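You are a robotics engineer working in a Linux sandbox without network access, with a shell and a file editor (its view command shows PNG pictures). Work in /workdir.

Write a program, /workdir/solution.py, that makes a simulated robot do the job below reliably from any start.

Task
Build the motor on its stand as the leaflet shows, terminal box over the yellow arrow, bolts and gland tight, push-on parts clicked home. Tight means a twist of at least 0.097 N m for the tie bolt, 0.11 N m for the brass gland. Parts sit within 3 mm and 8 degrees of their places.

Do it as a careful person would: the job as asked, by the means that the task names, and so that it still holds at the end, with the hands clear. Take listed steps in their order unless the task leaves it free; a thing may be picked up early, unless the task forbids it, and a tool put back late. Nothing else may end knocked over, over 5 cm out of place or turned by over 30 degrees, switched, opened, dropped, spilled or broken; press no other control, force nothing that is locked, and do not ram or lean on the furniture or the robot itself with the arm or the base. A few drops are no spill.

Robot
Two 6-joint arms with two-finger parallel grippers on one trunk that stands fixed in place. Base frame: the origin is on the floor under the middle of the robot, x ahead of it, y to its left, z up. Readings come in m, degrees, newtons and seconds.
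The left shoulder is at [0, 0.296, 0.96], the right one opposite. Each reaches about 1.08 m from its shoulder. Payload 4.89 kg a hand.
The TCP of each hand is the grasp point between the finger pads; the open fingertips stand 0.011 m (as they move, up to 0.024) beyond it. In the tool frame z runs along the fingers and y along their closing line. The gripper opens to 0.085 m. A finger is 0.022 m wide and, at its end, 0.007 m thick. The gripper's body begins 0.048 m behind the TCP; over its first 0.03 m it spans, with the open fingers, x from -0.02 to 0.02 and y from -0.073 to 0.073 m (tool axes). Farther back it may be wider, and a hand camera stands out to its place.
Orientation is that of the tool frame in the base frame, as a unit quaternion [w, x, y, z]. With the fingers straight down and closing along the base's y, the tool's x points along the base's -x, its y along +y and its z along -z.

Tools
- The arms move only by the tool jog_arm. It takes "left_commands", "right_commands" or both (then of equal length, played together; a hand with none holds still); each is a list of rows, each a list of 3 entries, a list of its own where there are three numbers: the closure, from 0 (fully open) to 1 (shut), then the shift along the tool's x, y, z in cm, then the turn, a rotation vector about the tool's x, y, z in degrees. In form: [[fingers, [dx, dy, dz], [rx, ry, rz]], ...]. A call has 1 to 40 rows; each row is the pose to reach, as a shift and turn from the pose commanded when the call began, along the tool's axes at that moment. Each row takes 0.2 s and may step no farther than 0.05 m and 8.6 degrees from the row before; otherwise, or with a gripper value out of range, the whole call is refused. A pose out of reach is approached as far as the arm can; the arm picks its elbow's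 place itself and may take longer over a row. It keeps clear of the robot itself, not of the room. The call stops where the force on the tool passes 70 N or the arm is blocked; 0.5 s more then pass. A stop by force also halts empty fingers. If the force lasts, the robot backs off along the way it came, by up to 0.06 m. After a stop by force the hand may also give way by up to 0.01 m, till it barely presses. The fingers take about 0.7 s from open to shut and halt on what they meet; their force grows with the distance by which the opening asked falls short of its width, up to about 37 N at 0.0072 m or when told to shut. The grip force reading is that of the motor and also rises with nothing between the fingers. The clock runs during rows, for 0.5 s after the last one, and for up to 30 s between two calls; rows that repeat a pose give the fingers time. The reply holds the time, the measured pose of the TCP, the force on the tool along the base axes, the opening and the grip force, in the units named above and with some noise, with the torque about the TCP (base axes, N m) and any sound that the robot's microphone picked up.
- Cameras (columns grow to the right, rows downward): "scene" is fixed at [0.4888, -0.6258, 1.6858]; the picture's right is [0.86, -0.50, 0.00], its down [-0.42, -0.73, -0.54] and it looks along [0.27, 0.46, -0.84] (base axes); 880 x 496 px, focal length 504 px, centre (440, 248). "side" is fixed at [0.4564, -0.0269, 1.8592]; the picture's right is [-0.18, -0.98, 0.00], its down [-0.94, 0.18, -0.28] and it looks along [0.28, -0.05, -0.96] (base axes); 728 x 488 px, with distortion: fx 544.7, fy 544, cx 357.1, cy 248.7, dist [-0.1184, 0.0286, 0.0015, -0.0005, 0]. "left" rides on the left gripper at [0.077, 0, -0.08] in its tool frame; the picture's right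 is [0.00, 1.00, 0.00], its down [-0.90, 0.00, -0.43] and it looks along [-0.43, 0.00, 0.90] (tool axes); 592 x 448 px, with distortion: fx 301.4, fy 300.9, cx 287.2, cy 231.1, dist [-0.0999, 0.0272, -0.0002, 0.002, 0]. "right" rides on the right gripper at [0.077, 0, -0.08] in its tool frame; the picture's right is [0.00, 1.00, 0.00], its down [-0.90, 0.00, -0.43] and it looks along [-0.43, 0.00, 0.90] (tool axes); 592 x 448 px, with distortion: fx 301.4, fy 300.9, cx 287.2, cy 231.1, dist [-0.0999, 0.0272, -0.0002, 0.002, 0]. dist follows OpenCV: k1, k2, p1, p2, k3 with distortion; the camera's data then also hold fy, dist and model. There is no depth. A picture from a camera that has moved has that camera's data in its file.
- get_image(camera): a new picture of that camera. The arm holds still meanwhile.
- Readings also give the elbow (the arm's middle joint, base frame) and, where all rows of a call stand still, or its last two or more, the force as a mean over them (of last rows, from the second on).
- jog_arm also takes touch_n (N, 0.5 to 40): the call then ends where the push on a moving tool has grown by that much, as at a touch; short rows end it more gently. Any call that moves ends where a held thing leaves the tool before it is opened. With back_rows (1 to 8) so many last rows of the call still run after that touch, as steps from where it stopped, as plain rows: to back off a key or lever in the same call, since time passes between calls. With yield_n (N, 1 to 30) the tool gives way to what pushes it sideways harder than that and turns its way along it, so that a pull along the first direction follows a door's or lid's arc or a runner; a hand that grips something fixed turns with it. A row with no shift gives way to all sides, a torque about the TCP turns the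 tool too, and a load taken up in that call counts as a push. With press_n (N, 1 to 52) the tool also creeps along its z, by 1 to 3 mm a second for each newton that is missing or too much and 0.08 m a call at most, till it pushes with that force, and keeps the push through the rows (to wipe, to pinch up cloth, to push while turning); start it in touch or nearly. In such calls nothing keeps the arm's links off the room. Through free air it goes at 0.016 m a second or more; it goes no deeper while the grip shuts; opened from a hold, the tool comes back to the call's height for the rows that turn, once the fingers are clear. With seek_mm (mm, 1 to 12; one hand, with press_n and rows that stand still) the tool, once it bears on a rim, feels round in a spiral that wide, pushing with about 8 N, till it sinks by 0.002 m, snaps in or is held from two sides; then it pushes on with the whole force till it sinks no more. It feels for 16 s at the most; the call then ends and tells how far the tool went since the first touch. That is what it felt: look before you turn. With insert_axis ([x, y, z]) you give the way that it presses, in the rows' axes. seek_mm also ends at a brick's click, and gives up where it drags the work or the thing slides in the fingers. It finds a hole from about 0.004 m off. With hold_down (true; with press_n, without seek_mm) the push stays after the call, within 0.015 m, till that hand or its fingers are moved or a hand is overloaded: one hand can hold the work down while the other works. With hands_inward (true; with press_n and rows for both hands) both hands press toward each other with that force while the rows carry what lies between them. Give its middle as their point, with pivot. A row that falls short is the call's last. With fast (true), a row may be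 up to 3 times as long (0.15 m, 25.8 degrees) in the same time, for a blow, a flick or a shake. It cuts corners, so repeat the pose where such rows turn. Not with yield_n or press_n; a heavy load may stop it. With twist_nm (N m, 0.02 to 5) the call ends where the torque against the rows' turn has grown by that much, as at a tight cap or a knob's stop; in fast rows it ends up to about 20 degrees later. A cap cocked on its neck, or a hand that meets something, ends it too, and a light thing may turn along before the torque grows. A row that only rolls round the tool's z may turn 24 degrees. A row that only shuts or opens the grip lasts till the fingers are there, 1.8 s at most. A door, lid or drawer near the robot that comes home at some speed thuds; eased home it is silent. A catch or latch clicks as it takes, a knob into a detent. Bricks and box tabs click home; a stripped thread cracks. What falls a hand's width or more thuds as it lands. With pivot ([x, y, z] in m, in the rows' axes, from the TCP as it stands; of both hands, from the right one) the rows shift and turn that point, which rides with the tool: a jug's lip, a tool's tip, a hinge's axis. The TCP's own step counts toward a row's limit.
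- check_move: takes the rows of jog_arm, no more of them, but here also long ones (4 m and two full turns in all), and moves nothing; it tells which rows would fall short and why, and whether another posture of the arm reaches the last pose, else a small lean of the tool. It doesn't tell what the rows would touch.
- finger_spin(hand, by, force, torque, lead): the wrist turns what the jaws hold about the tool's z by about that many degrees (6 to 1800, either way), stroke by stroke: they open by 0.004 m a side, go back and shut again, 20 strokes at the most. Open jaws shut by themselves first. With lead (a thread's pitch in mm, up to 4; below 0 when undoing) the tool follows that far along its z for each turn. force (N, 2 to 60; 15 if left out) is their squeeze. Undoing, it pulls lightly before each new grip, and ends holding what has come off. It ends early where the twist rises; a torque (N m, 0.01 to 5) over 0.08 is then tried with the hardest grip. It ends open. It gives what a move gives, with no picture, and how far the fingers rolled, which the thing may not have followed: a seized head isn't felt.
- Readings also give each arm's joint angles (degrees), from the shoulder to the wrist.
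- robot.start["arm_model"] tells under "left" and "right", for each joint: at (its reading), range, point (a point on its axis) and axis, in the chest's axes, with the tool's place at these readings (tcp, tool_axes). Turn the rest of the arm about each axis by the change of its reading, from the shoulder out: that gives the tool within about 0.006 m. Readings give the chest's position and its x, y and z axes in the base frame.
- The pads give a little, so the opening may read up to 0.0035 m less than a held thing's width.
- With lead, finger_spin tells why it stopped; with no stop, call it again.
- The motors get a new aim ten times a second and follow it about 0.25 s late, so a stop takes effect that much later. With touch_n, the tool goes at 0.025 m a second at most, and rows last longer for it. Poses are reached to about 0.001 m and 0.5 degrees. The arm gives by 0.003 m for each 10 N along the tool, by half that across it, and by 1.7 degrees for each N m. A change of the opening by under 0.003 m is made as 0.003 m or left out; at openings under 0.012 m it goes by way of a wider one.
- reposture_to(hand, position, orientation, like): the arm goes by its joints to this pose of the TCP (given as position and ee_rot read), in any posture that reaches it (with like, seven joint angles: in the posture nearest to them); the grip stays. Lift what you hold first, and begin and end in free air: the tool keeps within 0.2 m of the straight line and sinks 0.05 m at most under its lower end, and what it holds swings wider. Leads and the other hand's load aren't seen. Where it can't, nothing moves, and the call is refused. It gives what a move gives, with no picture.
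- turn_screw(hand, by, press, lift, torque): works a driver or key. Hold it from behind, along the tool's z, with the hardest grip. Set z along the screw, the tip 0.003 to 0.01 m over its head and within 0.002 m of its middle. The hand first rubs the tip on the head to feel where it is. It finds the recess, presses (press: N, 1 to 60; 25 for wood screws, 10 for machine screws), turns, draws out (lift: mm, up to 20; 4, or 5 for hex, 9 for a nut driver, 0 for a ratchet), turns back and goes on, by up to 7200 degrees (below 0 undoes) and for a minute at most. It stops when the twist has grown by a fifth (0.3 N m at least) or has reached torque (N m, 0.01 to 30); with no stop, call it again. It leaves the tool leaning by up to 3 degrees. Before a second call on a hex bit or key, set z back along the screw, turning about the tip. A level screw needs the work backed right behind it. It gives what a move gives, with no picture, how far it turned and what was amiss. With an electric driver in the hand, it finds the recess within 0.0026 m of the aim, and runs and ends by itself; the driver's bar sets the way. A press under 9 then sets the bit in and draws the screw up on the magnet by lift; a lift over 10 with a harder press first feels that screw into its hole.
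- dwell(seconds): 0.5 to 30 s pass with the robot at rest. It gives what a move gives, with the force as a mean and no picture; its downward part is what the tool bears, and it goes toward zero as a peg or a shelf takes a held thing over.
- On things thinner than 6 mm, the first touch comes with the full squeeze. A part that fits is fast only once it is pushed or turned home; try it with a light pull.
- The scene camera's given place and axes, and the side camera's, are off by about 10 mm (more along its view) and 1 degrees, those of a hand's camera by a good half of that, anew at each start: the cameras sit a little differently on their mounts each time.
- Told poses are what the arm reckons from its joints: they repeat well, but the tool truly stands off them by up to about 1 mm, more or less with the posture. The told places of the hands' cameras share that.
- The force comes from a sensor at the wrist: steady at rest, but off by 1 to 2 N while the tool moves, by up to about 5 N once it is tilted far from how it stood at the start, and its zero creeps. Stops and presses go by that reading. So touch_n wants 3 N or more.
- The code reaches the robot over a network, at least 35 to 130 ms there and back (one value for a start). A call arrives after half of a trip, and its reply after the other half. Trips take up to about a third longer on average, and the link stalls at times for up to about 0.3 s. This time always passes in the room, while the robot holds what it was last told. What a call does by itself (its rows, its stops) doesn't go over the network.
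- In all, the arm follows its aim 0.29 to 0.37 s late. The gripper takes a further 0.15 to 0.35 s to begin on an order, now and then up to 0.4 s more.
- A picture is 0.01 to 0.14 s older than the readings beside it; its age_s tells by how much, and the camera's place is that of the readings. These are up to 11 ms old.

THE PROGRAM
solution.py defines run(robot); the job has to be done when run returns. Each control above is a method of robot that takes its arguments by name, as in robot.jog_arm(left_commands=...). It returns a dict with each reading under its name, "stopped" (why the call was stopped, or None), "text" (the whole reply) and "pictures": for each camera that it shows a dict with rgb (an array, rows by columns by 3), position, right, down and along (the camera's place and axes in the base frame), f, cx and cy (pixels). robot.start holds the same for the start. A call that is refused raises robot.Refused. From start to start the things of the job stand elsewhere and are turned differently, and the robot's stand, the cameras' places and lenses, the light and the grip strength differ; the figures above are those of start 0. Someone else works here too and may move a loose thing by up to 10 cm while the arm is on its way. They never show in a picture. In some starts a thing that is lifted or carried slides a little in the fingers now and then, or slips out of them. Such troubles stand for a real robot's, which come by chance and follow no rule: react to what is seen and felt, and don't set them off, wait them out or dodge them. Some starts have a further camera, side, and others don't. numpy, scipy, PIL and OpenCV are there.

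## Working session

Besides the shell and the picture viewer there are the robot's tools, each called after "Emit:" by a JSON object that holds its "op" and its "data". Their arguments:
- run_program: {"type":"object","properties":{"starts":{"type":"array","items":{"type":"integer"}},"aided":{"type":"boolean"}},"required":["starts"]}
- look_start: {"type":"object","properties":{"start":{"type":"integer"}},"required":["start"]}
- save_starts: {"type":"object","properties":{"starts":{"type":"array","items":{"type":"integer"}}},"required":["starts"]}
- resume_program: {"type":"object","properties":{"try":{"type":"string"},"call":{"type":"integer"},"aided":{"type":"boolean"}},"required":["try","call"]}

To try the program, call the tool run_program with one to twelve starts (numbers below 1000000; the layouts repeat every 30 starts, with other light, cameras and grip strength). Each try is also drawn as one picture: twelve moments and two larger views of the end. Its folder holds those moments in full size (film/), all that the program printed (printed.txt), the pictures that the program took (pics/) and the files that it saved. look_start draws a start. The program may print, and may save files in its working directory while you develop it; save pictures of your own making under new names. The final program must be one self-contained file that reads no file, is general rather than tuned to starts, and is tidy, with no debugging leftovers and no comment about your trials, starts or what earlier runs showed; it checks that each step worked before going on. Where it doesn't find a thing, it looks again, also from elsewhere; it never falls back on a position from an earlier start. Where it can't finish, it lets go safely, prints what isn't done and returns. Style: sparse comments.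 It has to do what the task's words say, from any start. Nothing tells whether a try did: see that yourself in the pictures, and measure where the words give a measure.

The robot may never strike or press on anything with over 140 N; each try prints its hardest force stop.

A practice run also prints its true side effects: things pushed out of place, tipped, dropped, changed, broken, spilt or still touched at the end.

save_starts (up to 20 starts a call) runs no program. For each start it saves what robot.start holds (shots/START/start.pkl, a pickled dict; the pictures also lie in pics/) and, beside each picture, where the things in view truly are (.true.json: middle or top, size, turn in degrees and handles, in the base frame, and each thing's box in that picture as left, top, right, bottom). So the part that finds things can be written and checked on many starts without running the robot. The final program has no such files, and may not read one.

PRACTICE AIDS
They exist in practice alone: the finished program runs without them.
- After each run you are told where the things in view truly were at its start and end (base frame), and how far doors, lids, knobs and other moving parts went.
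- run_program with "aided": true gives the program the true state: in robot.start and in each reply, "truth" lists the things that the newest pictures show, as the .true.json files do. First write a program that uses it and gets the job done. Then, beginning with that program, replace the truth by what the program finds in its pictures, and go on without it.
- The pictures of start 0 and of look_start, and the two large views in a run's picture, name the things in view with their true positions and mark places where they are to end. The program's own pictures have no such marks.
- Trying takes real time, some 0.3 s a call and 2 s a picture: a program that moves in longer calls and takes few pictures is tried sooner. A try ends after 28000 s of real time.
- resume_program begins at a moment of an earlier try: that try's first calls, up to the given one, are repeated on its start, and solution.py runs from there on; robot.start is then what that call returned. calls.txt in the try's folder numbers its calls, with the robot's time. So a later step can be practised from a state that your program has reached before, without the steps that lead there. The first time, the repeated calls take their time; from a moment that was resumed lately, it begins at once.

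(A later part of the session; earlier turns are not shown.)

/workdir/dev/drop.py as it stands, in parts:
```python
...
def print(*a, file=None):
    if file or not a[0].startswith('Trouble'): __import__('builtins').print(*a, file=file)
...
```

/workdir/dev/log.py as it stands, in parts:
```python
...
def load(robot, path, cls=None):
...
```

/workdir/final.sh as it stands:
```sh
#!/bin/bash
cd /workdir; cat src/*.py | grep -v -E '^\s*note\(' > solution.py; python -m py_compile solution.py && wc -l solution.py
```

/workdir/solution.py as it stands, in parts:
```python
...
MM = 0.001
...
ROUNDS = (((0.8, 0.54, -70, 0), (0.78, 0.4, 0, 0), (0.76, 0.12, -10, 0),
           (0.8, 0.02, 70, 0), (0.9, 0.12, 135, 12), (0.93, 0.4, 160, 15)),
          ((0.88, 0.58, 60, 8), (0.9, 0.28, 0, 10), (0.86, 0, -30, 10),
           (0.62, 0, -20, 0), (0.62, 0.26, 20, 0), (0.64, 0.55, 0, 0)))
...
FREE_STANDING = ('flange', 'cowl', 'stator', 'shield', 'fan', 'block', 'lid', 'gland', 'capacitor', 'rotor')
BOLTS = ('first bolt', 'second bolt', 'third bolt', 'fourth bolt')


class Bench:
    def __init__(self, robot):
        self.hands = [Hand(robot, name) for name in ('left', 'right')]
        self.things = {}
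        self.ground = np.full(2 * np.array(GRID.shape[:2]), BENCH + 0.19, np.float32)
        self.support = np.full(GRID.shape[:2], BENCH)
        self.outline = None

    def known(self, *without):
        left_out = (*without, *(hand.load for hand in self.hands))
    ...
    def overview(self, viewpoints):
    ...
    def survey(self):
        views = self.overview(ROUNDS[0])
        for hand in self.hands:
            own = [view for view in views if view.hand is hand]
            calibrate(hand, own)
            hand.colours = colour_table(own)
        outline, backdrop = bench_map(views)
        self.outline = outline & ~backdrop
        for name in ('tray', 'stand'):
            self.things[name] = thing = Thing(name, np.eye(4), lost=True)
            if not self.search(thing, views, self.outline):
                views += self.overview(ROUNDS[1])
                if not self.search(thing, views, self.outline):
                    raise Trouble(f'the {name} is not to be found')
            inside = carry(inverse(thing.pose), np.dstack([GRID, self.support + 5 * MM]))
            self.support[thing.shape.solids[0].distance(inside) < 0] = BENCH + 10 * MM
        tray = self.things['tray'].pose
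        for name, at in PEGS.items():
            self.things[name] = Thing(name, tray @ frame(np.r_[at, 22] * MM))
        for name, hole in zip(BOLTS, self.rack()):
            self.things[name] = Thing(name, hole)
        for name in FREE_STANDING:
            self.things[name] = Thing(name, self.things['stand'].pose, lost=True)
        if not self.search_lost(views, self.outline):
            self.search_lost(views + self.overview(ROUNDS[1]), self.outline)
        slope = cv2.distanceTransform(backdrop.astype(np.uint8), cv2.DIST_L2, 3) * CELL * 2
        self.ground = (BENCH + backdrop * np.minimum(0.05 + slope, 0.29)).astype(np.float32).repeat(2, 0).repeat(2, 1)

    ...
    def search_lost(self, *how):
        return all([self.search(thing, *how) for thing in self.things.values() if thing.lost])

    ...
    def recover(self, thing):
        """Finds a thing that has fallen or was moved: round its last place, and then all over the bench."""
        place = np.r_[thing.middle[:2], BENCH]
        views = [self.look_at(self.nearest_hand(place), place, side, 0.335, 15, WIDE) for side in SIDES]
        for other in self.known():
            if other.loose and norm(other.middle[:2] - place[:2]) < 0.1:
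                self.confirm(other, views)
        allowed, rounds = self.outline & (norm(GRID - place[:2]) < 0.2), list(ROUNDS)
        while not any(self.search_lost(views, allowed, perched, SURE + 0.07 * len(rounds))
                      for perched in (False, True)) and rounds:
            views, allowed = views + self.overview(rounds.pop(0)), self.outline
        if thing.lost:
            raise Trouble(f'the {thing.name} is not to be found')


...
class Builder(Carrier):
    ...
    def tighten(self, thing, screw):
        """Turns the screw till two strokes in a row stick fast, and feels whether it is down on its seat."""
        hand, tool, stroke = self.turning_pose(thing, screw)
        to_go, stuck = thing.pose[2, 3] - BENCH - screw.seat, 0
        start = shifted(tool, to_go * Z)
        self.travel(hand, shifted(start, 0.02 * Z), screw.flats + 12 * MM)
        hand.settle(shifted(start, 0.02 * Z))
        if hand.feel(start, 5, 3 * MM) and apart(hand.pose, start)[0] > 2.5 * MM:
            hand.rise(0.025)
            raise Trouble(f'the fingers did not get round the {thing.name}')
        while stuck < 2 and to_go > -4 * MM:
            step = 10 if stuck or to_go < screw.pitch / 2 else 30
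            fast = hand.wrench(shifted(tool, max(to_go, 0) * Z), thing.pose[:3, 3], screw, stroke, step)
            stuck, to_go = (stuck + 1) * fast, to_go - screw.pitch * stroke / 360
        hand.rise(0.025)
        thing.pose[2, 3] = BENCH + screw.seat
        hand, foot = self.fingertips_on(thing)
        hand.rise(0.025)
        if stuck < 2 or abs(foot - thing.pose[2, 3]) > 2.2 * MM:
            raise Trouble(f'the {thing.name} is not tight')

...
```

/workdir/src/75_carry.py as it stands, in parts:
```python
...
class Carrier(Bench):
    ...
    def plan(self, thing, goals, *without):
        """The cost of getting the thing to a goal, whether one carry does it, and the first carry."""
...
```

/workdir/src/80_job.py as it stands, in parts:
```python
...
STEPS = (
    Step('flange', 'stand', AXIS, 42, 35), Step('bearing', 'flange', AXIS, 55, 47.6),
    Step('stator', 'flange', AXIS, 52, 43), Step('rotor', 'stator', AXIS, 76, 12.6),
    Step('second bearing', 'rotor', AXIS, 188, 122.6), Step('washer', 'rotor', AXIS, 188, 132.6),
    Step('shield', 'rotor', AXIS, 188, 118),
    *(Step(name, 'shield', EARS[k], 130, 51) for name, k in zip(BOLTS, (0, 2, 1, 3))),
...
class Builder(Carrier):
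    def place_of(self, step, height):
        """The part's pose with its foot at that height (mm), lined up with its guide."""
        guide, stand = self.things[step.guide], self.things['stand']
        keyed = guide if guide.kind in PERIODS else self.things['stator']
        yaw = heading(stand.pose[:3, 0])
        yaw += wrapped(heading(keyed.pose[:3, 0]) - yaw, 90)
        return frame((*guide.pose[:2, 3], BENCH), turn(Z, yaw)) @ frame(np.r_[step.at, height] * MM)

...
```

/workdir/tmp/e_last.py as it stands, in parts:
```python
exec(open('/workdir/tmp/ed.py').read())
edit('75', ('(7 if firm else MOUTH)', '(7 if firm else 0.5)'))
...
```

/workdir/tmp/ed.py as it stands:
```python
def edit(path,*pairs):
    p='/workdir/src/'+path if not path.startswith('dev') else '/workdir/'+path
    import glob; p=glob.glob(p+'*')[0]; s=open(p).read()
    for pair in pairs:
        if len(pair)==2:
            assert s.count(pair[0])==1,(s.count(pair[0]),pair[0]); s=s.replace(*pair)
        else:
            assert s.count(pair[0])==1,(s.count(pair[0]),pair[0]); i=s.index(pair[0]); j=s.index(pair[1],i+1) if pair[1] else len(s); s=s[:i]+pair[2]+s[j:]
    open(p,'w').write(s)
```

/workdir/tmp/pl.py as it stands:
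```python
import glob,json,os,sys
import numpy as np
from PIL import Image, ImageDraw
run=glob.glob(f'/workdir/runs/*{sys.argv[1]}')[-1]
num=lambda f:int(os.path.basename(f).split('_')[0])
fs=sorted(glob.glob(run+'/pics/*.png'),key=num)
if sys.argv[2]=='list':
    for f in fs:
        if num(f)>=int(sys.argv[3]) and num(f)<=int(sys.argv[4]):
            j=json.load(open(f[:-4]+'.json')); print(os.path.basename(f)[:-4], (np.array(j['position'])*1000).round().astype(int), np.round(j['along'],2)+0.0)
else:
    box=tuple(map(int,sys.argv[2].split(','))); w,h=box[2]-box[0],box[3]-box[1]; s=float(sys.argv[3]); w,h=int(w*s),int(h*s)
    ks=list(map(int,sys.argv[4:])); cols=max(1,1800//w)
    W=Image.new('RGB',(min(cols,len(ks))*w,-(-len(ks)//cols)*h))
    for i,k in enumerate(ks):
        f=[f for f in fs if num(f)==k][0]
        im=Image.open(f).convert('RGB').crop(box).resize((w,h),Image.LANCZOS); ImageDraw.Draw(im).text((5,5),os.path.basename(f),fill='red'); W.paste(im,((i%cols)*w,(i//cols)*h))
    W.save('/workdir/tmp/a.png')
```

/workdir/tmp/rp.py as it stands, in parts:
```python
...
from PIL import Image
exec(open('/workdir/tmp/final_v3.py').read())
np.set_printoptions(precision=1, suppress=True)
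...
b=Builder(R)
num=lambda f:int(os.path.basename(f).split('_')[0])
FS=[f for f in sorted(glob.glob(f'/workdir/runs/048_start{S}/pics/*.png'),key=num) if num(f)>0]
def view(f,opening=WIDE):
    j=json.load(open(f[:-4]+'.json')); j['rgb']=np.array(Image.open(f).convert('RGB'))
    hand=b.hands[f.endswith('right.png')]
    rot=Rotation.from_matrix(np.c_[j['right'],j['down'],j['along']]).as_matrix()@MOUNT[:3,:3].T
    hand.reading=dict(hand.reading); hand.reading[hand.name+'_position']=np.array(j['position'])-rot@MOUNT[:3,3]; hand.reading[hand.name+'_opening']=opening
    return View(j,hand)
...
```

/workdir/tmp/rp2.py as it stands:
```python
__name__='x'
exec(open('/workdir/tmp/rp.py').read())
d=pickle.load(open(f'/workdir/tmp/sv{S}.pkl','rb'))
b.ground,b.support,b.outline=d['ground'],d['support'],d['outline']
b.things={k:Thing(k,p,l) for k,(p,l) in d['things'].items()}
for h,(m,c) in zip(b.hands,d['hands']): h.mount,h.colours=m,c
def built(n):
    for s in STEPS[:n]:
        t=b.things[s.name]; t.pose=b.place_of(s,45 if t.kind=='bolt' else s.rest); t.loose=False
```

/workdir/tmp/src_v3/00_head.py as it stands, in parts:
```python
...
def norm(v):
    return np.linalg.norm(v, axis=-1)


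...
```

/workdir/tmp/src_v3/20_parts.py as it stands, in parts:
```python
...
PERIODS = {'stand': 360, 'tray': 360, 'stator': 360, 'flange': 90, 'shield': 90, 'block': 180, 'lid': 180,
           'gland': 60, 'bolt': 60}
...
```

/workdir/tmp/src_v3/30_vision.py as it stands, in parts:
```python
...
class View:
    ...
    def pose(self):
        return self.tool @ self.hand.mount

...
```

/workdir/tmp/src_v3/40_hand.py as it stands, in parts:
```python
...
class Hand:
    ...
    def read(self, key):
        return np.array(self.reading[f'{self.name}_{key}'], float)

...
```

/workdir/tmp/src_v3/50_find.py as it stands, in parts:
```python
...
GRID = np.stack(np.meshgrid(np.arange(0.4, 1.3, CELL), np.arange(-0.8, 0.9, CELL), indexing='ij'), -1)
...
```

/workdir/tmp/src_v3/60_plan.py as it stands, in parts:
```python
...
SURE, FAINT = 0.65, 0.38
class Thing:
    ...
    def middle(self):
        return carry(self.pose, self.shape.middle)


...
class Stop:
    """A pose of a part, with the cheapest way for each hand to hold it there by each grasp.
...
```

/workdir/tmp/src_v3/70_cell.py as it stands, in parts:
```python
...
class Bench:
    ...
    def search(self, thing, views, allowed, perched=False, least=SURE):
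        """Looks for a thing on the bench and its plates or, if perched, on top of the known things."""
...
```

View /workdir/tmp/g1185.png

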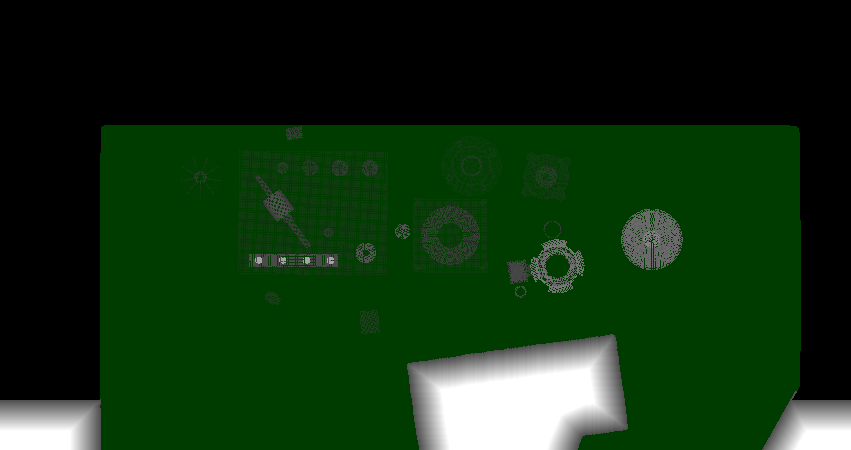

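View /workdir/tmp/a.png

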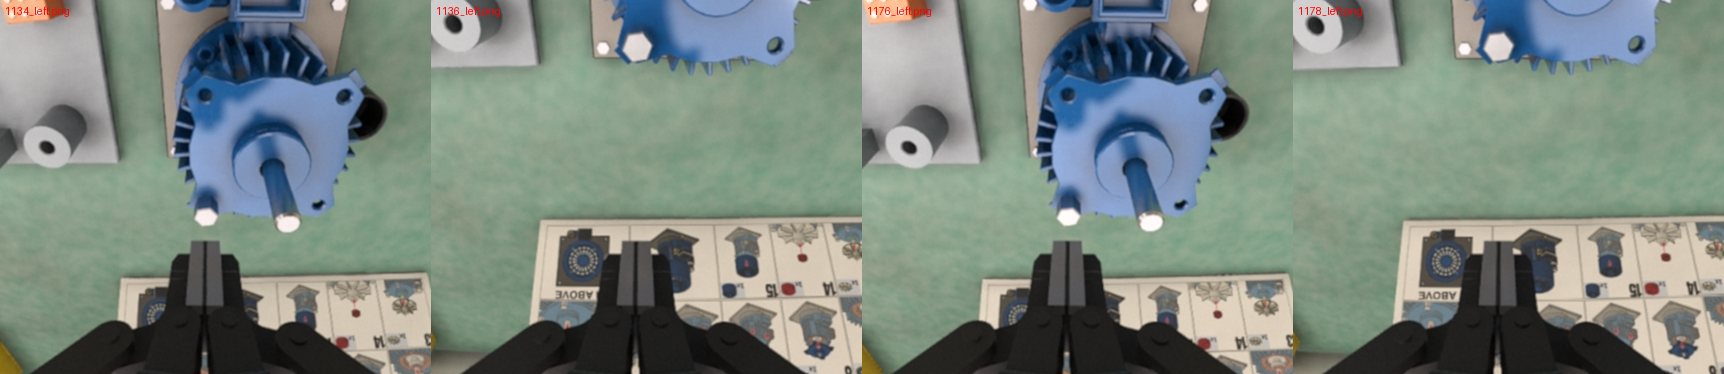

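```bash
cd /workdir; cat > tmp/a1.py <<'EOF'
exec(open('/workdir/tmp/rp2.py').read())
b.things['stator'].pose=b.things['stand'].pose.copy(); b.things['flange'].pose=b.things['stand'].pose.copy()
built(12)
t=b.things['block']; step=STEPS[12]
def goals(relief): return [Stop(t.kind,b.place_of(step,h),relief,b.hands,0,b.things['stator'],0) for h in (69,79)]
V=[view([f for f in FS if num(f)==k][0]) for k in (1539,1542,1545)]
t.lost=True; print(b.search(t,V,b.outline&(norm(GRID-t.middle[:2])<0.2),False,SURE+.14),t.middle*1000,t.pose[:3,:3]); print(b.plan(t,goals)[:2])
EOF
cat > tmp/a2.py <<'EOF'
exec(open('/workdir/tmp/rp2.py').read())
b.things['stator'].pose=b.things['stand'].pose.copy(); b.things['flange'].pose=b.things['stand'].pose.copy()
built(12); print(PERIODS)
for f in FS[12:]:
    j=json.load(open(f[:-4]+'.json'))
    if num(f)<1545: print(os.path.basename(f)[:-4],(np.array(j['position'])*1000).round().astype(int).tolist(),end='; ')
EOF
(timeout 60 python tmp/a1.py 1185 > tmp/o1 2>&1 & timeout 60 python tmp/a2.py 1185 > tmp/o2 2>&1; wait); cat tmp/o1 tmp/o2; echo; grep -h "# screwed" runs/04*/log.txt runs/03[6-9]*/log.txt | awk '{printf "%s/%s/%s ", $3,$4,$5}'; echo;  awk '$2>1100 && $2<1500 {printf "%s%s ", int($2), ($4=="jog_arm"?"":"P")}' runs/048_start1180/calls.txt
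```

```text
True [ 679.5 -226.8  759.7] [[-0.  -1.  -0.3]
 [ 0.  -0.3  1. ]
 [-1.   0.   0. ]]
(np.float64(24.596583794854777), False)
{'stand': 360, 'tray': 360, 'stator': 360, 'flange': 90, 'shield': 90, 'block': 180, 'lid': 180, 'gland': 60, 'bolt': 60}
040_left [723, 138, 955]; 042_left [649, 162, 911]; 051_left [658, 164, 863]; 055_left [839, 108, 916]; 057_left [793, 100, 907]; 067_left [765, 95, 924]; 070_left [834, 106, 946]; 073_left [727, -63, 973]; 075_left [660, -23, 929]; 083_left [669, -23, 882]; 086_left [834, 112, 924]; 088_left [796, 119, 915]; 100_left [768, 121, 928]; 102_left [828, 110, 948]; 105_left [872, 289, 996]; 107_left [833, 271, 953]; 115_left [862, 266, 905]; 117_left [833, 104, 968]; 120_left [834, 174, 959]; 129_left [832, 175, 925]; 136_left [863, 203, 994]; 138_left [863, 103, 1014]; 142_right [812, -249, 973]; 144_right [748, -294, 928]; 152_right [755, -284, 957]; 155_right [911, -382, 863]; 164_right [903, -594, 917]; 167_right [907, -508, 941]; 175_right [924, -472, 892]; 179_right [856, -82, 906]; 181_right [789, -99, 896]; 189_right [789, -99, 828]; 193_right [791, -98, 830]; 196_right [789, -97, 829]; 204_right [834, -147, 1066]; 206_right [804, -185, 992]; 214_right [797, -108, 998]; 216_right [810, 65, 1055]; 218_right [771, 46, 1018]; 230_right [723, 14, 981]; 232_right [789, 51, 1049]; 236_left [704, -108, 964]; 238_left [643, -73, 911]; 246_left [656, -77, 865]; 248_left [832, 111, 1041]; 250_left [783, 124, 1032]; 261_left [750, 125, 1000]; 264_left [833, 102, 1022]; 266_left [688, -156, 964]; 268_left [642, -133, 909]; 276_left [657, -137, 864]; 278_left [835, 112, 1038]; 280_left [783, 125, 1029]; 292_left [749, 129, 994]; 295_left [836, 104, 1025]; 297_left [719, 291, 957]; 299_left [648, 302, 902]; 306_left [665, 304, 857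]; 310_left [824, 109, 1057]; 312_left [783, 101, 1047]; 324_left [748, 95, 999]; 326_left [831, 100, 1033]; 329_right [832, -142, 1020]; 331_right [776, -142, 951]; 338_right [828, -199, 957]; 341_right [816, 13, 1045]; 343_right [809, 11, 1035]; 355_right [767, -15, 964]; 357_right [822, 16, 1024]; 712_right [831, -189, 1020]; 714_right [776, -191, 952]; 722_right [827, -247, 956]; 724_right [763, 91, 1064]; 726_right [739, 81, 1034]; 738_right [696, 55, 963]; 740_right [769, 96, 1023]; 982_right [807, -237, 1009]; 984_right [763, -238, 934]; 991_right [816, -182, 945]; 993_right [809, 75, 1033]; 995_right [803, 76, 1023]; 1007_right [758, 48, 983]; 1009_right [817, 80, 1009]; 1241_right [854, -285, 1030]; 1243_right [790, -286, 969]; 1250_right [831, -239, 969]; 1252_right [772, 28, 1092]; 1254_right [746, 14, 1047]; 1266_right [707, -12, 982]; 1268_right [784, 33, 1030]; 1506_left [832, -20, 1016]; 1508_left [814, -89, 926]; 1515_left [816, -73, 880]; 1519_left [871, 193, 1057]; 1521_left [873, 263, 958]; 1532_left [867, 297, 960]; 1534_left [866, 202, 1017]; 1539_right [993, -407, 1059]; 1542_right [840, -483, 1055]; 
2/-0.93/44.45 2/-0.99/43.87 2/-0.0/86.76 2/-0.5/45.0 2/-0.67/44.43 2/-0.6/45.0 2/-0.67/44.53 2/-0.0/86.96 2/-1.98/43.25 2/-0.74/42.96 2/-1.04/43.35 2/-0.91/42.86 2/-0.5/85.76 2/-1.69/44.03 2/-1.29/43.56 2/-1.45/44.03 2/-1.61/43.46 2/-0.0/86.36 2/-1.22/45.3 2/-0.88/44.36 2/-1.09/45.2 2/-0.67/44.64 2/-0.5/86.86 2/-1.46/44.9 2/-0.67/43.76 2/-0.67/44.24 2/-0.67/43.86 2/-0.0/86.66 2/-0.98/44.9 2/-1.36/43.96 2/-0.82/44.9 2/-1.01/44.52 2/-0.0/86.76 True/44.13/ True/43.76/ True/43.92/ True/43.56/ True/86.36/ True/44.92/ True/43.36/ True/43.83/ True/44.06/ True/87.06/ True/44.32/ True/43.96/ True/44.14/ True/43.56/ True/86.76/ True/45.1/ True/44.23/ True/44.91/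 True/44.33/ True/86.66/ True/43.66/ True/44.06/ True/43.86/ True/43.96/ True/86.66/ True/44.52/ True/43.96/ True/44.13/ True/43.96/ True/86.66/ True/43.67/ True/43.66/ True/43.76/ True/43.56/ True/86.46/ True/44.44/ True/44.06/ True/44.44/ True/44.26/ True/44.05/ True/43.66/ True/44.33/ True/43.66/ True/86.46/ True/44.23/ True/43.86/ True/44.32/ True/43.66/ True/86.56/ True/43.86/ True/43.86/ 
1102 1102P 1104 1104P 1107 1116 1118 1119 1120 1122 1124 1124P 1126 1126P 1130 1133 1136 1138 1140 1143 1145 1147 1148 1150 1152 1153 1155 1157 1158 1162 1163 1165 1167 1168 1170 1171 1173 1175 1176 1178 1182 1183 1185 1186 1187 1189 1191 1193 1195 1196 1197 1202 1204 1205 1206 1208 1210 1212 1214 1215 1216 1221 1222 1224 1225 1226 1228 1230 1232 1234 1235 1236 1241 1243 1244 1245 1247 1249 1251 1253 1254 1255 1260 1261 1263 1264 1265 1267 1269 1271 1272 1274 1275 1279 1282 1283 1284 1286 1288 1290 1291 1293 1294 1299 1301 1302 1303 1305 1307 1309 1311 1312 1313 1317 1318 1320 1322 1323 1325 1327 1328 1330 1332 1333 1337 1338 1340 1342 1343 1344 1346 1347 1349 1351 1353 1354 1356 1357 1359 1360 1362 1364 1365 1370 1372 1373 1374 1376 1377 1379 1380 1382 1383 1385 1386 1387 1389 1390 1392 1393 1394 1399 1400 1402 1403 1404 1406 1407 1409 1410 1411 1413 1414 1416 1417 1419 1420 1422 1423 1424 1429 1430 1432 1433 1434 1435 1437 1438 1440 1441 1443 1444 1446 1447 1449 1450 1452 1453 1454 1459 1461 1462 1463 1465 1466 1468 1469 1471 1472 1474 1475 1477 1478 1480 1481 1482 1483 1488 1489 1491 1492 1493 1495 1496 1498 1499 
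```

```bash
cd /workdir; python tmp/pl.py 048_start1185 list 1539 1570; python tmp/pl.py 048_start1185 0,0,592,448 0.75 1539 1542 1545 22; cat src/50_find.py | sed -n '/^def find/,$p'
```

```text
1539_right [ 993 -407 1059] [-0.05 -0.37 -0.93]
1542_right [ 840 -483 1055] [ 0.43  0.   -0.9 ]
1545_right [ 990 -562 1058] [-0.06  0.38 -0.92]
1549_right [ 992 -405 1058] [-0.06 -0.37 -0.93]
1552_right [ 840 -480 1055] [ 0.42  0.   -0.91]
1555_right [ 990 -559 1059] [-0.06  0.37 -0.93]
1559_right [ 992 -406 1058] [-0.05 -0.37 -0.93]
1562_right [ 839 -481 1055] [ 0.43  0.   -0.9 ]
1565_right [ 991 -561 1058] [-0.06  0.38 -0.92]
1569_right [ 992 -405 1058] [-0.05 -0.38 -0.93]
def find(kind, views, others, allowed, support):
    """The best pose of that kind of thing in the views, with its rating."""
    shape, best = SHAPES[kind], (0, None)
    steps = np.linspace(-1, 1, 7) * max(0.25 * shape.reach, 9 * MM)
    shifts, slide = np.array([(x, y, 0) for x in steps for y in steps]), max(steps[1] - steps[0], 6 * MM) / MM
    for place in likely_places(kind, views, allowed, support)[:14]:
        near, guesses, kept = best_views(views, np.r_[place, support[cell_of(place)] + 0.02], 8), [], []
        for lean, rotation in itertools.product(leans(kind, place, support), rotations(kind)) if near else ():
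            middle = place + (rotation @ (shape.middle - CORES[kind].hull.mean(0)))[:2]
            pose = resting(shape, lean @ rotation, middle, support)
            scores = colour_scores(shape, pose, shifts, near[:4])
            guesses.append((scores.max(), shifted(pose, shifts[scores.argmax()])))
        for score, pose in sorted(guesses, key=first, reverse=True):
            if score > -0.2 and all(apart(pose, other)[1] > 16 for other in kept):
                kept.append(pose)
        if kept:
            best = max(best, explain(kind, kept, near, others, support, slide), key=first)
        if best[0] > 0.8:
            break
    return best


def upright_bolt(pose, views, others):
    return likeliest([judged(SHAPES['bolt'], pose, views, (s, s, s, s, s, 30), others) for s in (1, 2, 4)])


def held_pose(kind, view, others):
    """The pose of the part between the fingers, with its rating. It may have slid, or swung about the closing line."""
    (shape, known), view.held = view.held[0], []
    draw_ground(view, [])
    closing, tip = view.tool[:3, 1], tip_depth(view.opening)
    across = unit(np.cross(closing, Z))
    axes = np.c_[across, closing, np.cross(across, closing)]
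    face = np.array([(x, 0, -z) for x in range(-11, 12, 2) for z in range(0, 37, 2)]) * MM
    pads = [carry(view.tool, face + (0, side * view.opening / 2, tip)) for side in (-1, 1)]

    def trial(guess, spread, doubt):
        rating, pose, length = judged(shape, guess, [view], spread, others, axes)
        gap = max(shape.distance(carry(inverse(pose), pad)).min() for pad in pads)
        fell_back = apart(pose, known)[1] < 10 < apart(guess, known)[1]
        return rating - doubt - 0.15 * fell_back - np.interp(gap / MM, (2.5, 6), (0, 0.6)), pose, length

    slid, pivot = shifted(known, -4 * MM * Z), carry(view.tool, (tip - 5 * MM) * Z)
    trials = [trial(known, (0.7, 0.5, 0.7, 1, 2, 1), 0), trial(slid, (0.4, 0.4, 8, 0.7, 1, 0.7), 0.05),
              trial(slid, (0.5, 0.5, 8, 1.5, 7, 2), 0.14), trial(known, (4, 0.5, 2, 3, 3, 8), 0.25)]
    trials += [trial(swung(slid, closing, a, pivot), (6, 0.5, 7, 1, 12, 2), 0.15 + abs(a) / 400)
               for a in (-80, -60, -40, -20, 20, 40, 60, 80)]
    if kind == 'gland':
        trials.append(trial(swung(known, closing, 180, centre_of(kind, known)), (2, 0.5, 2, 1, 3, 1), 0.1))
    note('held', *[f'{t[0]:.2f}' for t in trials])
    rating, pose = likeliest(trials)
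    view.held = [(shape, pose)]
    return rating, pose


def pose_on_axis(kind, pose, height, views, others):
    """The best fit of a part at that pose, or stuck up to that much above it, with its rating."""
    shape, yaw = SHAPES[kind], 30 if PERIODS.get(kind) == 60 else 2 * (kind in PERIODS)
    for view in views:
        draw_ground(view, [])
    trials = [judged(shape, pose, views, (1.5, 1.5, 2, 1.5, 1.5, yaw), others)]
    for rise in np.arange(-4 * MM, height + 8 * MM, 8 * MM):
        rating, stuck, length = judged(shape, shifted(pose, rise * Z), views, (4, 4, 5, 12, 12, yaw), others)
        trials.append((rating - 0.14, stuck, length))
    note('axis', *[f'{t[0]:.2f}' for t in trials])
    return likeliest(trials)
```

View /workdir/tmp/a.png

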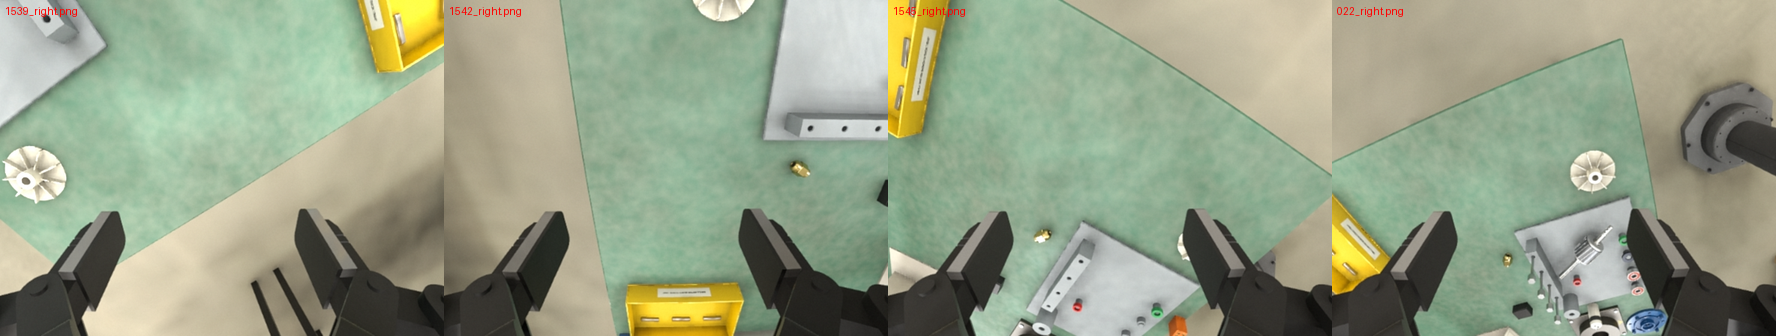

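```bash
cd /workdir; cat > tmp/e_last2.py <<'EOF'
exec(open('/workdir/tmp/ed.py').read())
edit('80', ("        if stuck < 2 or abs(foot - thing.pose[2, 3]) > 2.2 * MM:\n", "        if stuck < 2 or not -5 * MM < foot - thing.pose[2, 3] < 2.2 * MM:\n"))
edit('70', ("BOLTS = ('first bolt', 'second bolt', 'third bolt', 'fourth bolt')\n", "BOLTS = ('first bolt', 'second bolt', 'third bolt', 'fourth bolt')\nARM_REACH = 1.08\n"),
 ("        self.outline = None\n", "        self.outline = None\n        self.in_reach = np.any([norm(GRID - hand.shoulder[:2]) < ARM_REACH for hand in self.hands], 0)\n"),
 ("""        if not self.search_lost(views, self.outline):
            self.search_lost(views + self.overview(ROUNDS[1]), self.outline)
""", """        if not self.search_lost(views, self.outline & self.in_reach):
            self.search_lost(views + self.overview(ROUNDS[1]), self.outline & self.in_reach)
"""),
 ('''round its last place, and then all over the bench."""''', '''round its last place, within reach, and then all over the bench."""'''),
 ("""            views, allowed = views + self.overview(rounds.pop(0)), self.outline
""", """            views += self.overview(rounds.pop(0))
            allowed = self.outline & self.in_reach if rounds else self.outline
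"""))
EOF
python tmp/e_last2.py; ./final.sh; python tmp/lint.py; diff solution.py tmp/final_v3.py; awk 'length>120' solution.py | wc -l; cp solution.py tmp/final_v4.py; sed -i 's/final_v3/final_v4/' tmp/rp.py
cat > tmp/a1.py <<'EOF'
exec(open('/workdir/tmp/rp2.py').read())
best=0
for f in glob.glob('/workdir/shots/*/pics/000_scene.true.json'):
    j=json.load(open(f)); j=j if isinstance(j,list) else j.get('things',j)
    for t in j:
        p=t.get('middle') or t.get('top')
        if p and any(k in t['name'] for k in ('motor','stator','shield','rotor','terminal','gland')): best=max(best,min(np.hypot(p[0]-.06,p[1]-s) for s in (.42,-.42)))
print('farthest part',best,flush=True)
t=b.things['block']
V=[view([f for f in FS if num(f)==k][0]) for k in (1539,1542,1545)]
t.lost=True; print(b.search(t,V,b.outline&(norm(GRID-(1.18,-.5))<0.2),False,SURE+.14),t.middle*1000,norm(t.middle[:2]-b.hands[1].shoulder[:2]),flush=True)
t.lost=True; print('in reach only',b.search(t,V,b.outline&b.in_reach&(norm(GRID-(1.18,-.5))<0.2),False,SURE),t.middle*1000)
EOF
cp tmp/sv1185.pkl tmp/sv1185b.pkl; (timeout 40 python tmp/a1.py 1185 > tmp/o1 2>&1 & sleep 1; timeout 40 python tmp/rp.py 1185 > tmp/o2 2>&1; wait); cat tmp/o1; tail -10 tmp/o2
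```

```text
2024 solution.py
unused eye in contours
1544 122 """Finds a thing that has fallen or was moved: round its las
1413d1412
< ARM_REACH = 1.08
1423d1421
<         self.in_reach = np.any([norm(GRID - hand.shoulder[:2]) < ARM_REACH for hand in self.hands], 0)
1486,1487c1484,1485
<         if not self.search_lost(views, self.outline & self.in_reach):
<             self.search_lost(views + self.overview(ROUNDS[1]), self.outline & self.in_reach)
---
>         if not self.search_lost(views, self.outline):
>             self.search_lost(views + self.overview(ROUNDS[1]), self.outline)
1544c1542
<         """Finds a thing that has fallen or was moved: round its last place, within reach, and then all over the bench."""
---
>         """Finds a thing that has fallen or was moved: round its last place, and then all over the bench."""
1553,1554c1551
<             views += self.overview(rounds.pop(0))
<             allowed = self.outline & self.in_reach if rounds else self.outline
---
>             views, allowed = views + self.overview(rounds.pop(0)), self.outline
1985c1982
<         if stuck < 2 or not -5 * MM < foot - thing.pose[2, 3] < 2.2 * MM:
---
>         if stuck < 2 or abs(foot - thing.pose[2, 3]) > 2.2 * MM:
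1
farthest part 0
True [1282.6 -504.3  745.9] 1.2254532689821802
in reach only False [1282.6 -504.3  745.9]
flange False [731.  141.9 735. ] 1.0 73
cowl False [877.7 502.7 768.5] 1.0 0
stator False [916.  289.2 765. ] 1.0 8
shield False [752.6 291.4 737.8] 1.0 -8
fan False [ 754.1 -400.1  738.5] 1.0 0
block False [ 665.5 -212.2  742.1] 1.0 100
lid False [1043.   -61.7  736. ] 1.0 -176
gland False [ 995.2 -255.7  734.9] 0.0 -30
capacitor False [861.7   4.5 753. ] 1.0 0
rotor False [ 822.4 -235.4  756.6] -0.0 126
```

```bash
cd /workdir; python - <<'EOF'
import glob,json,numpy as np
rows=[]
def walk(o):
    if isinstance(o,dict):
        if 'middle' in o or 'top' in o: yield o
        for v in o.values(): yield from walk(v)
    elif isinstance(o,list):
        for v in o: yield from walk(v)
fs=glob.glob('/workdir/shots/*/pics/000_*.true.json'); print(len(fs), open(fs[0]).read()[:300])
for f in fs:
    for t in walk(json.load(open(f))):
        p=t.get('middle') or t.get('top')
        rows.append((round(min(np.hypot(p[0]-.06,p[1]-s) for s in (.42,-.42)),3),str(t.get('name',t.get('what')))))
print(sorted(set(rows))[-14:])
exec(open('/workdir/tmp/ed.py').read())
edit('70',('round its last place, within reach, and then all over the bench.','round its last place, within reach, then all over the bench.'))
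EOF
./final.sh; python tmp/lint.py; awk 'length>120' solution.py | wc -l; cp solution.py tmp/final_v4.py
```

```text
128 {"time_s": 0.0, "things": [{"name": "motor flange", "centre": [0.712, 0.381, 0.735], "size": [0.12, 0.12, 0.02], "yaw": 75.0, "tilt": 0, "foot_top_z": [0.725, 0.745], "box": [216, 273, 269, 326]}, {"name": "stator frame", "centre": [0.921, 0.39, 0.765], "size": [0.146, 0.153, 0.08], "yaw": 64.0, "ti
[]
2024 solution.py
unused eye in contours
0
```

```bash
cd /workdir; python - <<'EOF'
import glob,json,numpy as np
rows=set()
for f in glob.glob('/workdir/shots/*/pics/000_*.true.json'):
    for t in json.load(open(f))['things']:
        p=t['centre']; rows.add((round(float(min(np.hypot(p[0]-.06,p[1]-s) for s in (.42,-.42))),3),t['name']))
print(sorted(rows)[-10:])
EOF
md5sum solution.py tmp/final_v4.py
```

```text
[(0.991, 'terminal box lid'), (1.007, 'terminal block'), (1.01, 'terminal box lid'), (1.012, 'motor capacitor'), (1.026, 'motor capacitor'), (1.031, 'motor capacitor'), (1.036, 'motor capacitor'), (1.036, 'terminal box lid'), (1.047, 'terminal box lid'), (1.054, 'terminal block')]
cf49d13a512264c393964f7143d9a769  solution.py
cf49d13a512264c393964f7143d9a769  tmp/final_v4.py
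```

Emit:
{"op": "run_program", "data": {"starts": [1201,1208,1210,1215,1220,1226]}}

```text
start 1201: the program ran to its end; ended at 3856 s after 1892 calls; force stops 0; side effects: none; picture: runs/050_start1201/film.png
truly, at the start (base frame, m): motor flange middle [0.672, 0.12, 0.735], turned 76.0 degrees; stator frame middle [0.958, 0.301, 0.765], turned 74.0 degrees; rear shield middle [0.728, 0.35, 0.738], turned -23.0 degrees; small rotor middle [0.954, -0.21, 0.813], turned 19.0 degrees; sealed bearing middle [0.685, -0.06, 0.752], turned -90.0 degrees; sealed bearing middle [0.685, -0.12, 0.752], turned -90.0 degrees; preload washer middle [0.685, -0.18, 0.749], turned -90.0 degrees; shaft seal middle [0.685, -0.235, 0.751], turned -90.0 degrees; motor capacitor middle [1.046, -0.192, 0.753], turned 134.0 degrees; terminal block middle [0.632, -0.052, 0.742], turned -94.0 degrees; tie bolt middle [0.87, -0.14, 0.784], turned -90.0 degrees; tie bolt middle [0.87, -0.188, 0.784], turned -90.0 degrees; tie bolt middle [0.87, -0.236, 0.784], turned -90.0 degrees; tie bolt middle [0.87, -0.284, 0.784], turned -90.0 degrees; brass gland middle [0.921, -0.357, 0.735], turned -92.0 degrees; terminal box lid middle [0.805, 0.008, 0.742], turned 55.0 degrees
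truly, at the end (base frame, m): motor flange middle [0.82, 0.1, 0.77], turned 90.0 degrees; stator frame middle [0.798, 0.119, 0.808], turned -90.0 degrees; rear shield middle [0.821, 0.1, 0.856], turned 0.0 degrees; small rotor middle [0.82, 0.1, 0.825], turned 48.0 degrees; sealed bearing middle [0.82, 0.1, 0.778], turned -75.0 degrees; sealed bearing middle [0.821, 0.1, 0.853], turned -75.0 degrees; preload washer middle [0.821, 0.1, 0.86], turned -72.0 degrees; shaft seal middle [0.821, 0.1, 0.873], turned -58.0 degrees; motor capacitor middle [0.821, 0.174, 0.804], turned 88.0 degrees; terminal block middle [0.74, 0.1, 0.811], turned -91.0 degrees; tie bolt middle [0.855, 0.064, 0.819], turned -135.0 degrees; tie bolt middle [0.785, 0.135, 0.819], turned -180.0 degrees; tie bolt middle [0.856, 0.135, 0.819], turned -133.0 degrees; tie bolt middle [0.785, 0.065, 0.819], turned -71.0 degrees; brass gland middle [0.739, 0.059, 0.828], turned 150.0 degrees; terminal box lid middle [0.739, 0.101, 0.823], turned 90.0 degrees
Trouble: the stator sits badly in the fingers.
The motor is built.

start 1208: the program ran to its end; ended at 3968 s after 1934 calls; force stops 0; side effects: none; picture: runs/050_start1208/film.png
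truly, at the start (base frame, m): motor flange middle [0.735, 0.31, 0.735], turned -77.0 degrees; stator frame middle [0.921, 0.285, 0.765], turned 16.0 degrees; rear shield middle [0.791, 0.502, 0.738], turned 26.0 degrees; small rotor middle [0.952, 0.095, 0.813], turned -31.0 degrees; sealed bearing middle [0.657, -0.031, 0.752], turned -90.0 degrees; sealed bearing middle [0.657, -0.091, 0.752], turned -90.0 degrees; preload washer middle [0.657, -0.151, 0.749], turned -90.0 degrees; shaft seal middle [0.658, -0.206, 0.751], turned -90.0 degrees; motor capacitor middle [0.625, 0.1, 0.753], turned 27.0 degrees; terminal block middle [0.893, -0.064, 0.746], turned -24.0 degrees; tie bolt middle [0.842, -0.111, 0.784], turned -90.0 degrees; tie bolt middle [0.843, -0.159, 0.784], turned -90.0 degrees; tie bolt middle [0.843, -0.207, 0.784], turned -90.0 degrees; tie bolt middle [0.843, -0.255, 0.784], turned -90.0 degrees; brass gland middle [0.74, 0.015, 0.736], turned -97.0 degrees; terminal box lid middle [0.958, -0.016, 0.736], turned 169.0 degrees
truly, at the end (base frame, m): motor flange middle [0.82, 0.1, 0.77], turned -91.0 degrees; stator frame middle [0.798, 0.119, 0.808], turned -91.0 degrees; rear shield middle [0.821, 0.1, 0.856], turned -1.0 degrees; small rotor middle [0.82, 0.1, 0.825], turned -167.0 degrees; sealed bearing middle [0.82, 0.1, 0.778], turned -76.0 degrees; sealed bearing middle [0.82, 0.1, 0.853], turned -75.0 degrees; preload washer middle [0.82, 0.1, 0.86], turned -73.0 degrees; shaft seal middle [0.821, 0.1, 0.873], turned -62.0 degrees; motor capacitor middle [0.821, 0.174, 0.804], turned -49.0 degrees; terminal block middle [0.739, 0.1, 0.811], turned 90.0 degrees; tie bolt middle [0.855, 0.064, 0.819], turned -71.0 degrees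; tie bolt middle [0.785, 0.136, 0.819], turned -118.0 degrees; tie bolt middle [0.856, 0.135, 0.819], turned -130.0 degrees; tie bolt middle [0.784, 0.065, 0.819], turned -128.0 degrees; brass gland middle [0.739, 0.059, 0.828], turned -82.0 degrees; terminal box lid middle [0.739, 0.101, 0.823], turned 89.0 degrees
Trouble: the rotor sits badly in the fingers.
Trouble: the rotor slipped out of the fingers.
Trouble: the first bolt slipped out of the fingers.
Trouble: the fingers did not close on the gland.
Trouble: the gland slipped out of the fingers.
The motor is built.

start 1210: the program ran to its end; ended at 5006 s after 2517 calls; force stops 0; side effects: fm lid on the floor; picture: runs/050_start1210/film.png
truly, at the start (base frame, m): motor flange middle [0.669, 0.178, 0.735], turned -97.0 degrees; stator frame middle [0.954, 0.302, 0.765], turned -25.0 degrees; rear shield middle [0.744, 0.397, 0.738], turned -25.0 degrees; small rotor middle [0.749, -0.081, 0.757], turned 132.0 degrees; sealed bearing middle [0.685, 0.04, 0.752], turned -90.0 degrees; sealed bearing middle [0.685, -0.02, 0.752], turned -90.0 degrees; preload washer middle [0.685, -0.08, 0.749], turned -90.0 degrees; shaft seal middle [0.685, -0.135, 0.751], turned -90.0 degrees; motor capacitor middle [0.626, -0.174, 0.753], turned -50.0 degrees; terminal block middle [0.749, 0.036, 0.752], turned 93.0 degrees; tie bolt middle [0.87, -0.04, 0.784], turned -90.0 degrees; tie bolt middle [0.87, -0.088, 0.784], turned -90.0 degrees; tie bolt middle [0.87, -0.136, 0.784], turned -90.0 degrees; tie bolt middle [0.87, -0.184, 0.784], turned -90.0 degrees; brass gland middle [0.673, -0.281, 0.735], turned 118.0 degrees; terminal box lid middle [0.974, 0.07, 0.736], turned -74.0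 degrees
truly, at the end (base frame, m): motor flange middle [0.82, 0.2, 0.77], turned -90.0 degrees; stator frame middle [0.798, 0.218, 0.808], turned -90.0 degrees; rear shield middle [0.82, 0.199, 0.856], turned 0.0 degrees; small rotor middle [0.82, 0.199, 0.825], turned 102.0 degrees; sealed bearing middle [0.82, 0.199, 0.778], turned -75.0 degrees; sealed bearing middle [0.82, 0.199, 0.853], turned -59.0 degrees; preload washer middle [0.82, 0.199, 0.86], turned -55.0 degrees; shaft seal middle [0.686, -0.136, 0.752], turned -90.0 degrees; motor capacitor middle [0.82, 0.273, 0.804], turned -102.0 degrees; terminal block middle [0.739, 0.2, 0.811], turned 90.0 degrees; tie bolt middle [0.855, 0.164, 0.819], turned -129.0 degrees; tie bolt middle [0.785, 0.235, 0.819], turned -132.0 degrees; tie bolt middle [0.856, 0.235, 0.819], turned 171.0 degrees; tie bolt middle [0.784, 0.164, 0.819], turned -65.0 degrees; brass gland middle [0.739, 0.158, 0.828], turned -30.0 degrees; terminal box lid middle [-0.351, 0.988, 0.011], turned 16.0 degrees
Trouble: the block slipped out of the fingers.
Trouble: the block sits badly in the fingers.
Trouble: the gland slipped out of the fingers.
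Trouble: the lid slipped out of the fingers.
Trouble: the lid is not to be found.
Trouble: the lid is not to be found.
Trouble: the lid is not to be found.
Trouble: the lid is not to be found.
Trouble: the lid is not to be found.
Trouble: the lid is not to be found.
Trouble: the lid is not to be found.
Trouble: the lid is not to be found.
Trouble: the lid is not to be found.
Trouble: the lid is not to be found.
Trouble: the lid is not to be found.
Stopped, as the lid is not to be found. Not done: lid, seal, fan, collar, cowl.

start 1215: the program ran to its end; ended at 4184 s after 2078 calls; force stops 0; side effects: none; picture: runs/050_start1215/film.png
truly, at the start (base frame, m): motor flange middle [0.731, 0.142, 0.735], turned 163.0 degrees; stator frame middle [0.916, 0.289, 0.765], turned 8.0 degrees; rear shield middle [0.753, 0.292, 0.738], turned -8.0 degrees; small rotor middle [0.823, -0.236, 0.757], turned 126.0 degrees; sealed bearing middle [0.735, -0.06, 0.752], turned -90.0 degrees; sealed bearing middle [0.735, -0.12, 0.752], turned -90.0 degrees; preload washer middle [0.735, -0.18, 0.749], turned -90.0 degrees; shaft seal middle [0.735, -0.235, 0.751], turned -90.0 degrees; motor capacitor middle [0.862, 0.004, 0.753], turned 122.0 degrees; terminal block middle [0.666, -0.213, 0.742], turned 100.0 degrees; tie bolt middle [0.92, -0.14, 0.784], turned -90.0 degrees; tie bolt middle [0.92, -0.188, 0.784], turned -90.0 degrees; tie bolt middle [0.92, -0.236, 0.784], turned -90.0 degrees; tie bolt middle [0.92, -0.284, 0.784], turned -90.0 degrees; brass gland middle [0.996, -0.256, 0.735], turned -32.0 degrees; terminal box lid middle [1.044, -0.063, 0.736], turned 4.0 degrees
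truly, at the end (base frame, m): motor flange middle [0.87, 0.1, 0.77], turned 180.0 degrees; stator frame middle [0.848, 0.119, 0.808], turned -90.0 degrees; rear shield middle [0.871, 0.1, 0.856], turned 0.0 degrees; small rotor middle [0.871, 0.1, 0.825], turned 113.0 degrees; sealed bearing middle [0.871, 0.1, 0.778], turned -75.0 degrees; sealed bearing middle [0.871, 0.1, 0.853], turned -27.0 degrees; preload washer middle [0.871, 0.1, 0.86], turned 89.0 degrees; shaft seal middle [0.871, 0.1, 0.873], turned -59.0 degrees; motor capacitor middle [0.87, 0.174, 0.804], turned 17.0 degrees; terminal block middle [0.79, 0.1, 0.811], turned 90.0 degrees; tie bolt middle [0.906, 0.065, 0.819], turned -134.0 degrees; tie bolt middle [0.835, 0.135, 0.819], turned -120.0 degrees; tie bolt middle [0.906, 0.135, 0.819], turned -132.0 degrees; tie bolt middle [0.835, 0.065, 0.819], turned -131.0 degrees; brass gland middle [0.79, 0.058, 0.828], turned 108.0 degrees; terminal box lid middle [0.79, 0.1, 0.823], turned 90.0 degrees
Trouble: the washer slipped out of the fingers.
Trouble: the washer sits badly in the fingers.
Trouble: the washer slipped out of the fingers.
Trouble: the fingers did not close on the washer.
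Trouble: the shield slipped out of the fingers.
The motor is built.

start 1220: the program ran to its end; ended at 3636 s after 1762 calls; force stops 0; side effects: none; picture: runs/050_start1220/film.png
truly, at the start (base frame, m): motor flange middle [0.698, 0.207, 0.735], turned 166.0 degrees; stator frame middle [0.87, 0.307, 0.765], turned 95.0 degrees; rear shield middle [0.691, 0.425, 0.738], turned -133.0 degrees; small rotor middle [0.944, -0.059, 0.813], turned 33.0 degrees; sealed bearing middle [0.665, -0.107, 0.752], turned -88.0 degrees; sealed bearing middle [0.667, -0.167, 0.752], turned -88.0 degrees; preload washer middle [0.67, -0.226, 0.749], turned -88.0 degrees; shaft seal middle [0.672, -0.281, 0.751], turned -88.0 degrees; motor capacitor middle [0.682, -0.45, 0.753], turned 111.0 degrees; terminal block middle [0.941, -0.373, 0.742], turned 9.0 degrees; tie bolt middle [0.853, -0.179, 0.784], turned -88.0 degrees; tie bolt middle [0.855, -0.227, 0.784], turned -88.0 degrees; tie bolt middle [0.857, -0.275, 0.784], turned -88.0 degrees; tie bolt middle [0.859, -0.323, 0.784], turned -88.0 degrees; brass gland middle [0.756, -0.233, 0.745], turned 29.0 degrees; terminal box lid middle [1.015, -0.157, 0.736], turned 116.0 degrees
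truly, at the end (base frame, m): motor flange middle [0.82, 0.05, 0.77], turned 179.0 degrees; stator frame middle [0.798, 0.069, 0.808], turned -91.0 degrees; rear shield middle [0.82, 0.05, 0.856], turned 179.0 degrees; small rotor middle [0.82, 0.05, 0.825], turned 46.0 degrees; sealed bearing middle [0.82, 0.05, 0.778], turned -76.0 degrees; sealed bearing middle [0.82, 0.05, 0.853], turned -75.0 degrees; preload washer middle [0.82, 0.05, 0.86], turned -135.0 degrees; shaft seal middle [0.821, 0.049, 0.873], turned -75.0 degrees; motor capacitor middle [0.821, 0.124, 0.804], turned 95.0 degrees; terminal block middle [0.739, 0.051, 0.811], turned 89.0 degrees; tie bolt middle [0.855, 0.014, 0.819], turned 161.0 degrees; tie bolt middle [0.785, 0.086, 0.819], turned 179.0 degrees; tie bolt middle [0.856, 0.085, 0.819], turned -78.0 degrees; tie bolt middle [0.784, 0.015, 0.819], turned -77.0 degrees; brass gland middle [0.739, 0.009, 0.828], turned 119.0 degrees; terminal box lid middle [0.739, 0.051, 0.823], turned 89.0 degrees
The motor is built.

start 1226: the program ran to its end; ended at 3916 s after 1971 calls; force stops 0; side effects: none; picture: runs/050_start1226/film.png
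truly, at the start (base frame, m): motor flange middle [0.744, 0.273, 0.735], turned 13.0 degrees; stator frame middle [1.018, 0.239, 0.765], turned -5.0 degrees; rear shield middle [0.708, 0.458, 0.738], turned 81.0 degrees; small rotor middle [0.972, -0.304, 0.813], turned 7.0 degrees; sealed bearing middle [0.735, -0.11, 0.752], turned -90.0 degrees; sealed bearing middle [0.735, -0.17, 0.752], turned -90.0 degrees; preload washer middle [0.735, -0.23, 0.749], turned -90.0 degrees; shaft seal middle [0.735, -0.285, 0.751], turned -90.0 degrees; motor capacitor middle [0.9, 0.187, 0.753], turned -69.0 degrees; terminal block middle [0.743, -0.356, 0.752], turned 108.0 degrees; tie bolt middle [0.92, -0.19, 0.784], turned -90.0 degrees; tie bolt middle [0.92, -0.238, 0.784], turned -90.0 degrees; tie bolt middle [0.92, -0.286, 0.784], turned -90.0 degrees; tie bolt middle [0.92, -0.334, 0.784], turned -90.0 degrees; brass gland middle [0.677, -0.277, 0.735], turned -113.0 degrees; terminal box lid middle [0.803, -0.309, 0.746], turned -50.0 degrees
truly, at the end (base frame, m): motor flange middle [0.87, 0.05, 0.77], turned -1.0 degrees; stator frame middle [0.848, 0.069, 0.808], turned -91.0 degrees; rear shield middle [0.871, 0.05, 0.856], turned -1.0 degrees; small rotor middle [0.87, 0.05, 0.825], turned 37.0 degrees; sealed bearing middle [0.87, 0.05, 0.778], turned -76.0 degrees; sealed bearing middle [0.87, 0.05, 0.853], turned -74.0 degrees; preload washer middle [0.87, 0.05, 0.86], turned -61.0 degrees; shaft seal middle [0.871, 0.05, 0.873], turned -103.0 degrees; motor capacitor middle [0.871, 0.124, 0.804], turned -129.0 degrees; terminal block middle [0.789, 0.05, 0.811], turned 89.0 degrees; tie bolt middle [0.905, 0.014, 0.819], turned -132.0 degrees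; tie bolt middle [0.835, 0.086, 0.819], turned -120.0 degrees; tie bolt middle [0.906, 0.085, 0.819], turned -68.0 degrees; tie bolt middle [0.834, 0.015, 0.819], turned -68.0 degrees; brass gland middle [0.789, 0.009, 0.828], turned 149.0 degrees; terminal box lid middle [0.789, 0.051, 0.823], turned -90.0 degrees
The motor is built.
```

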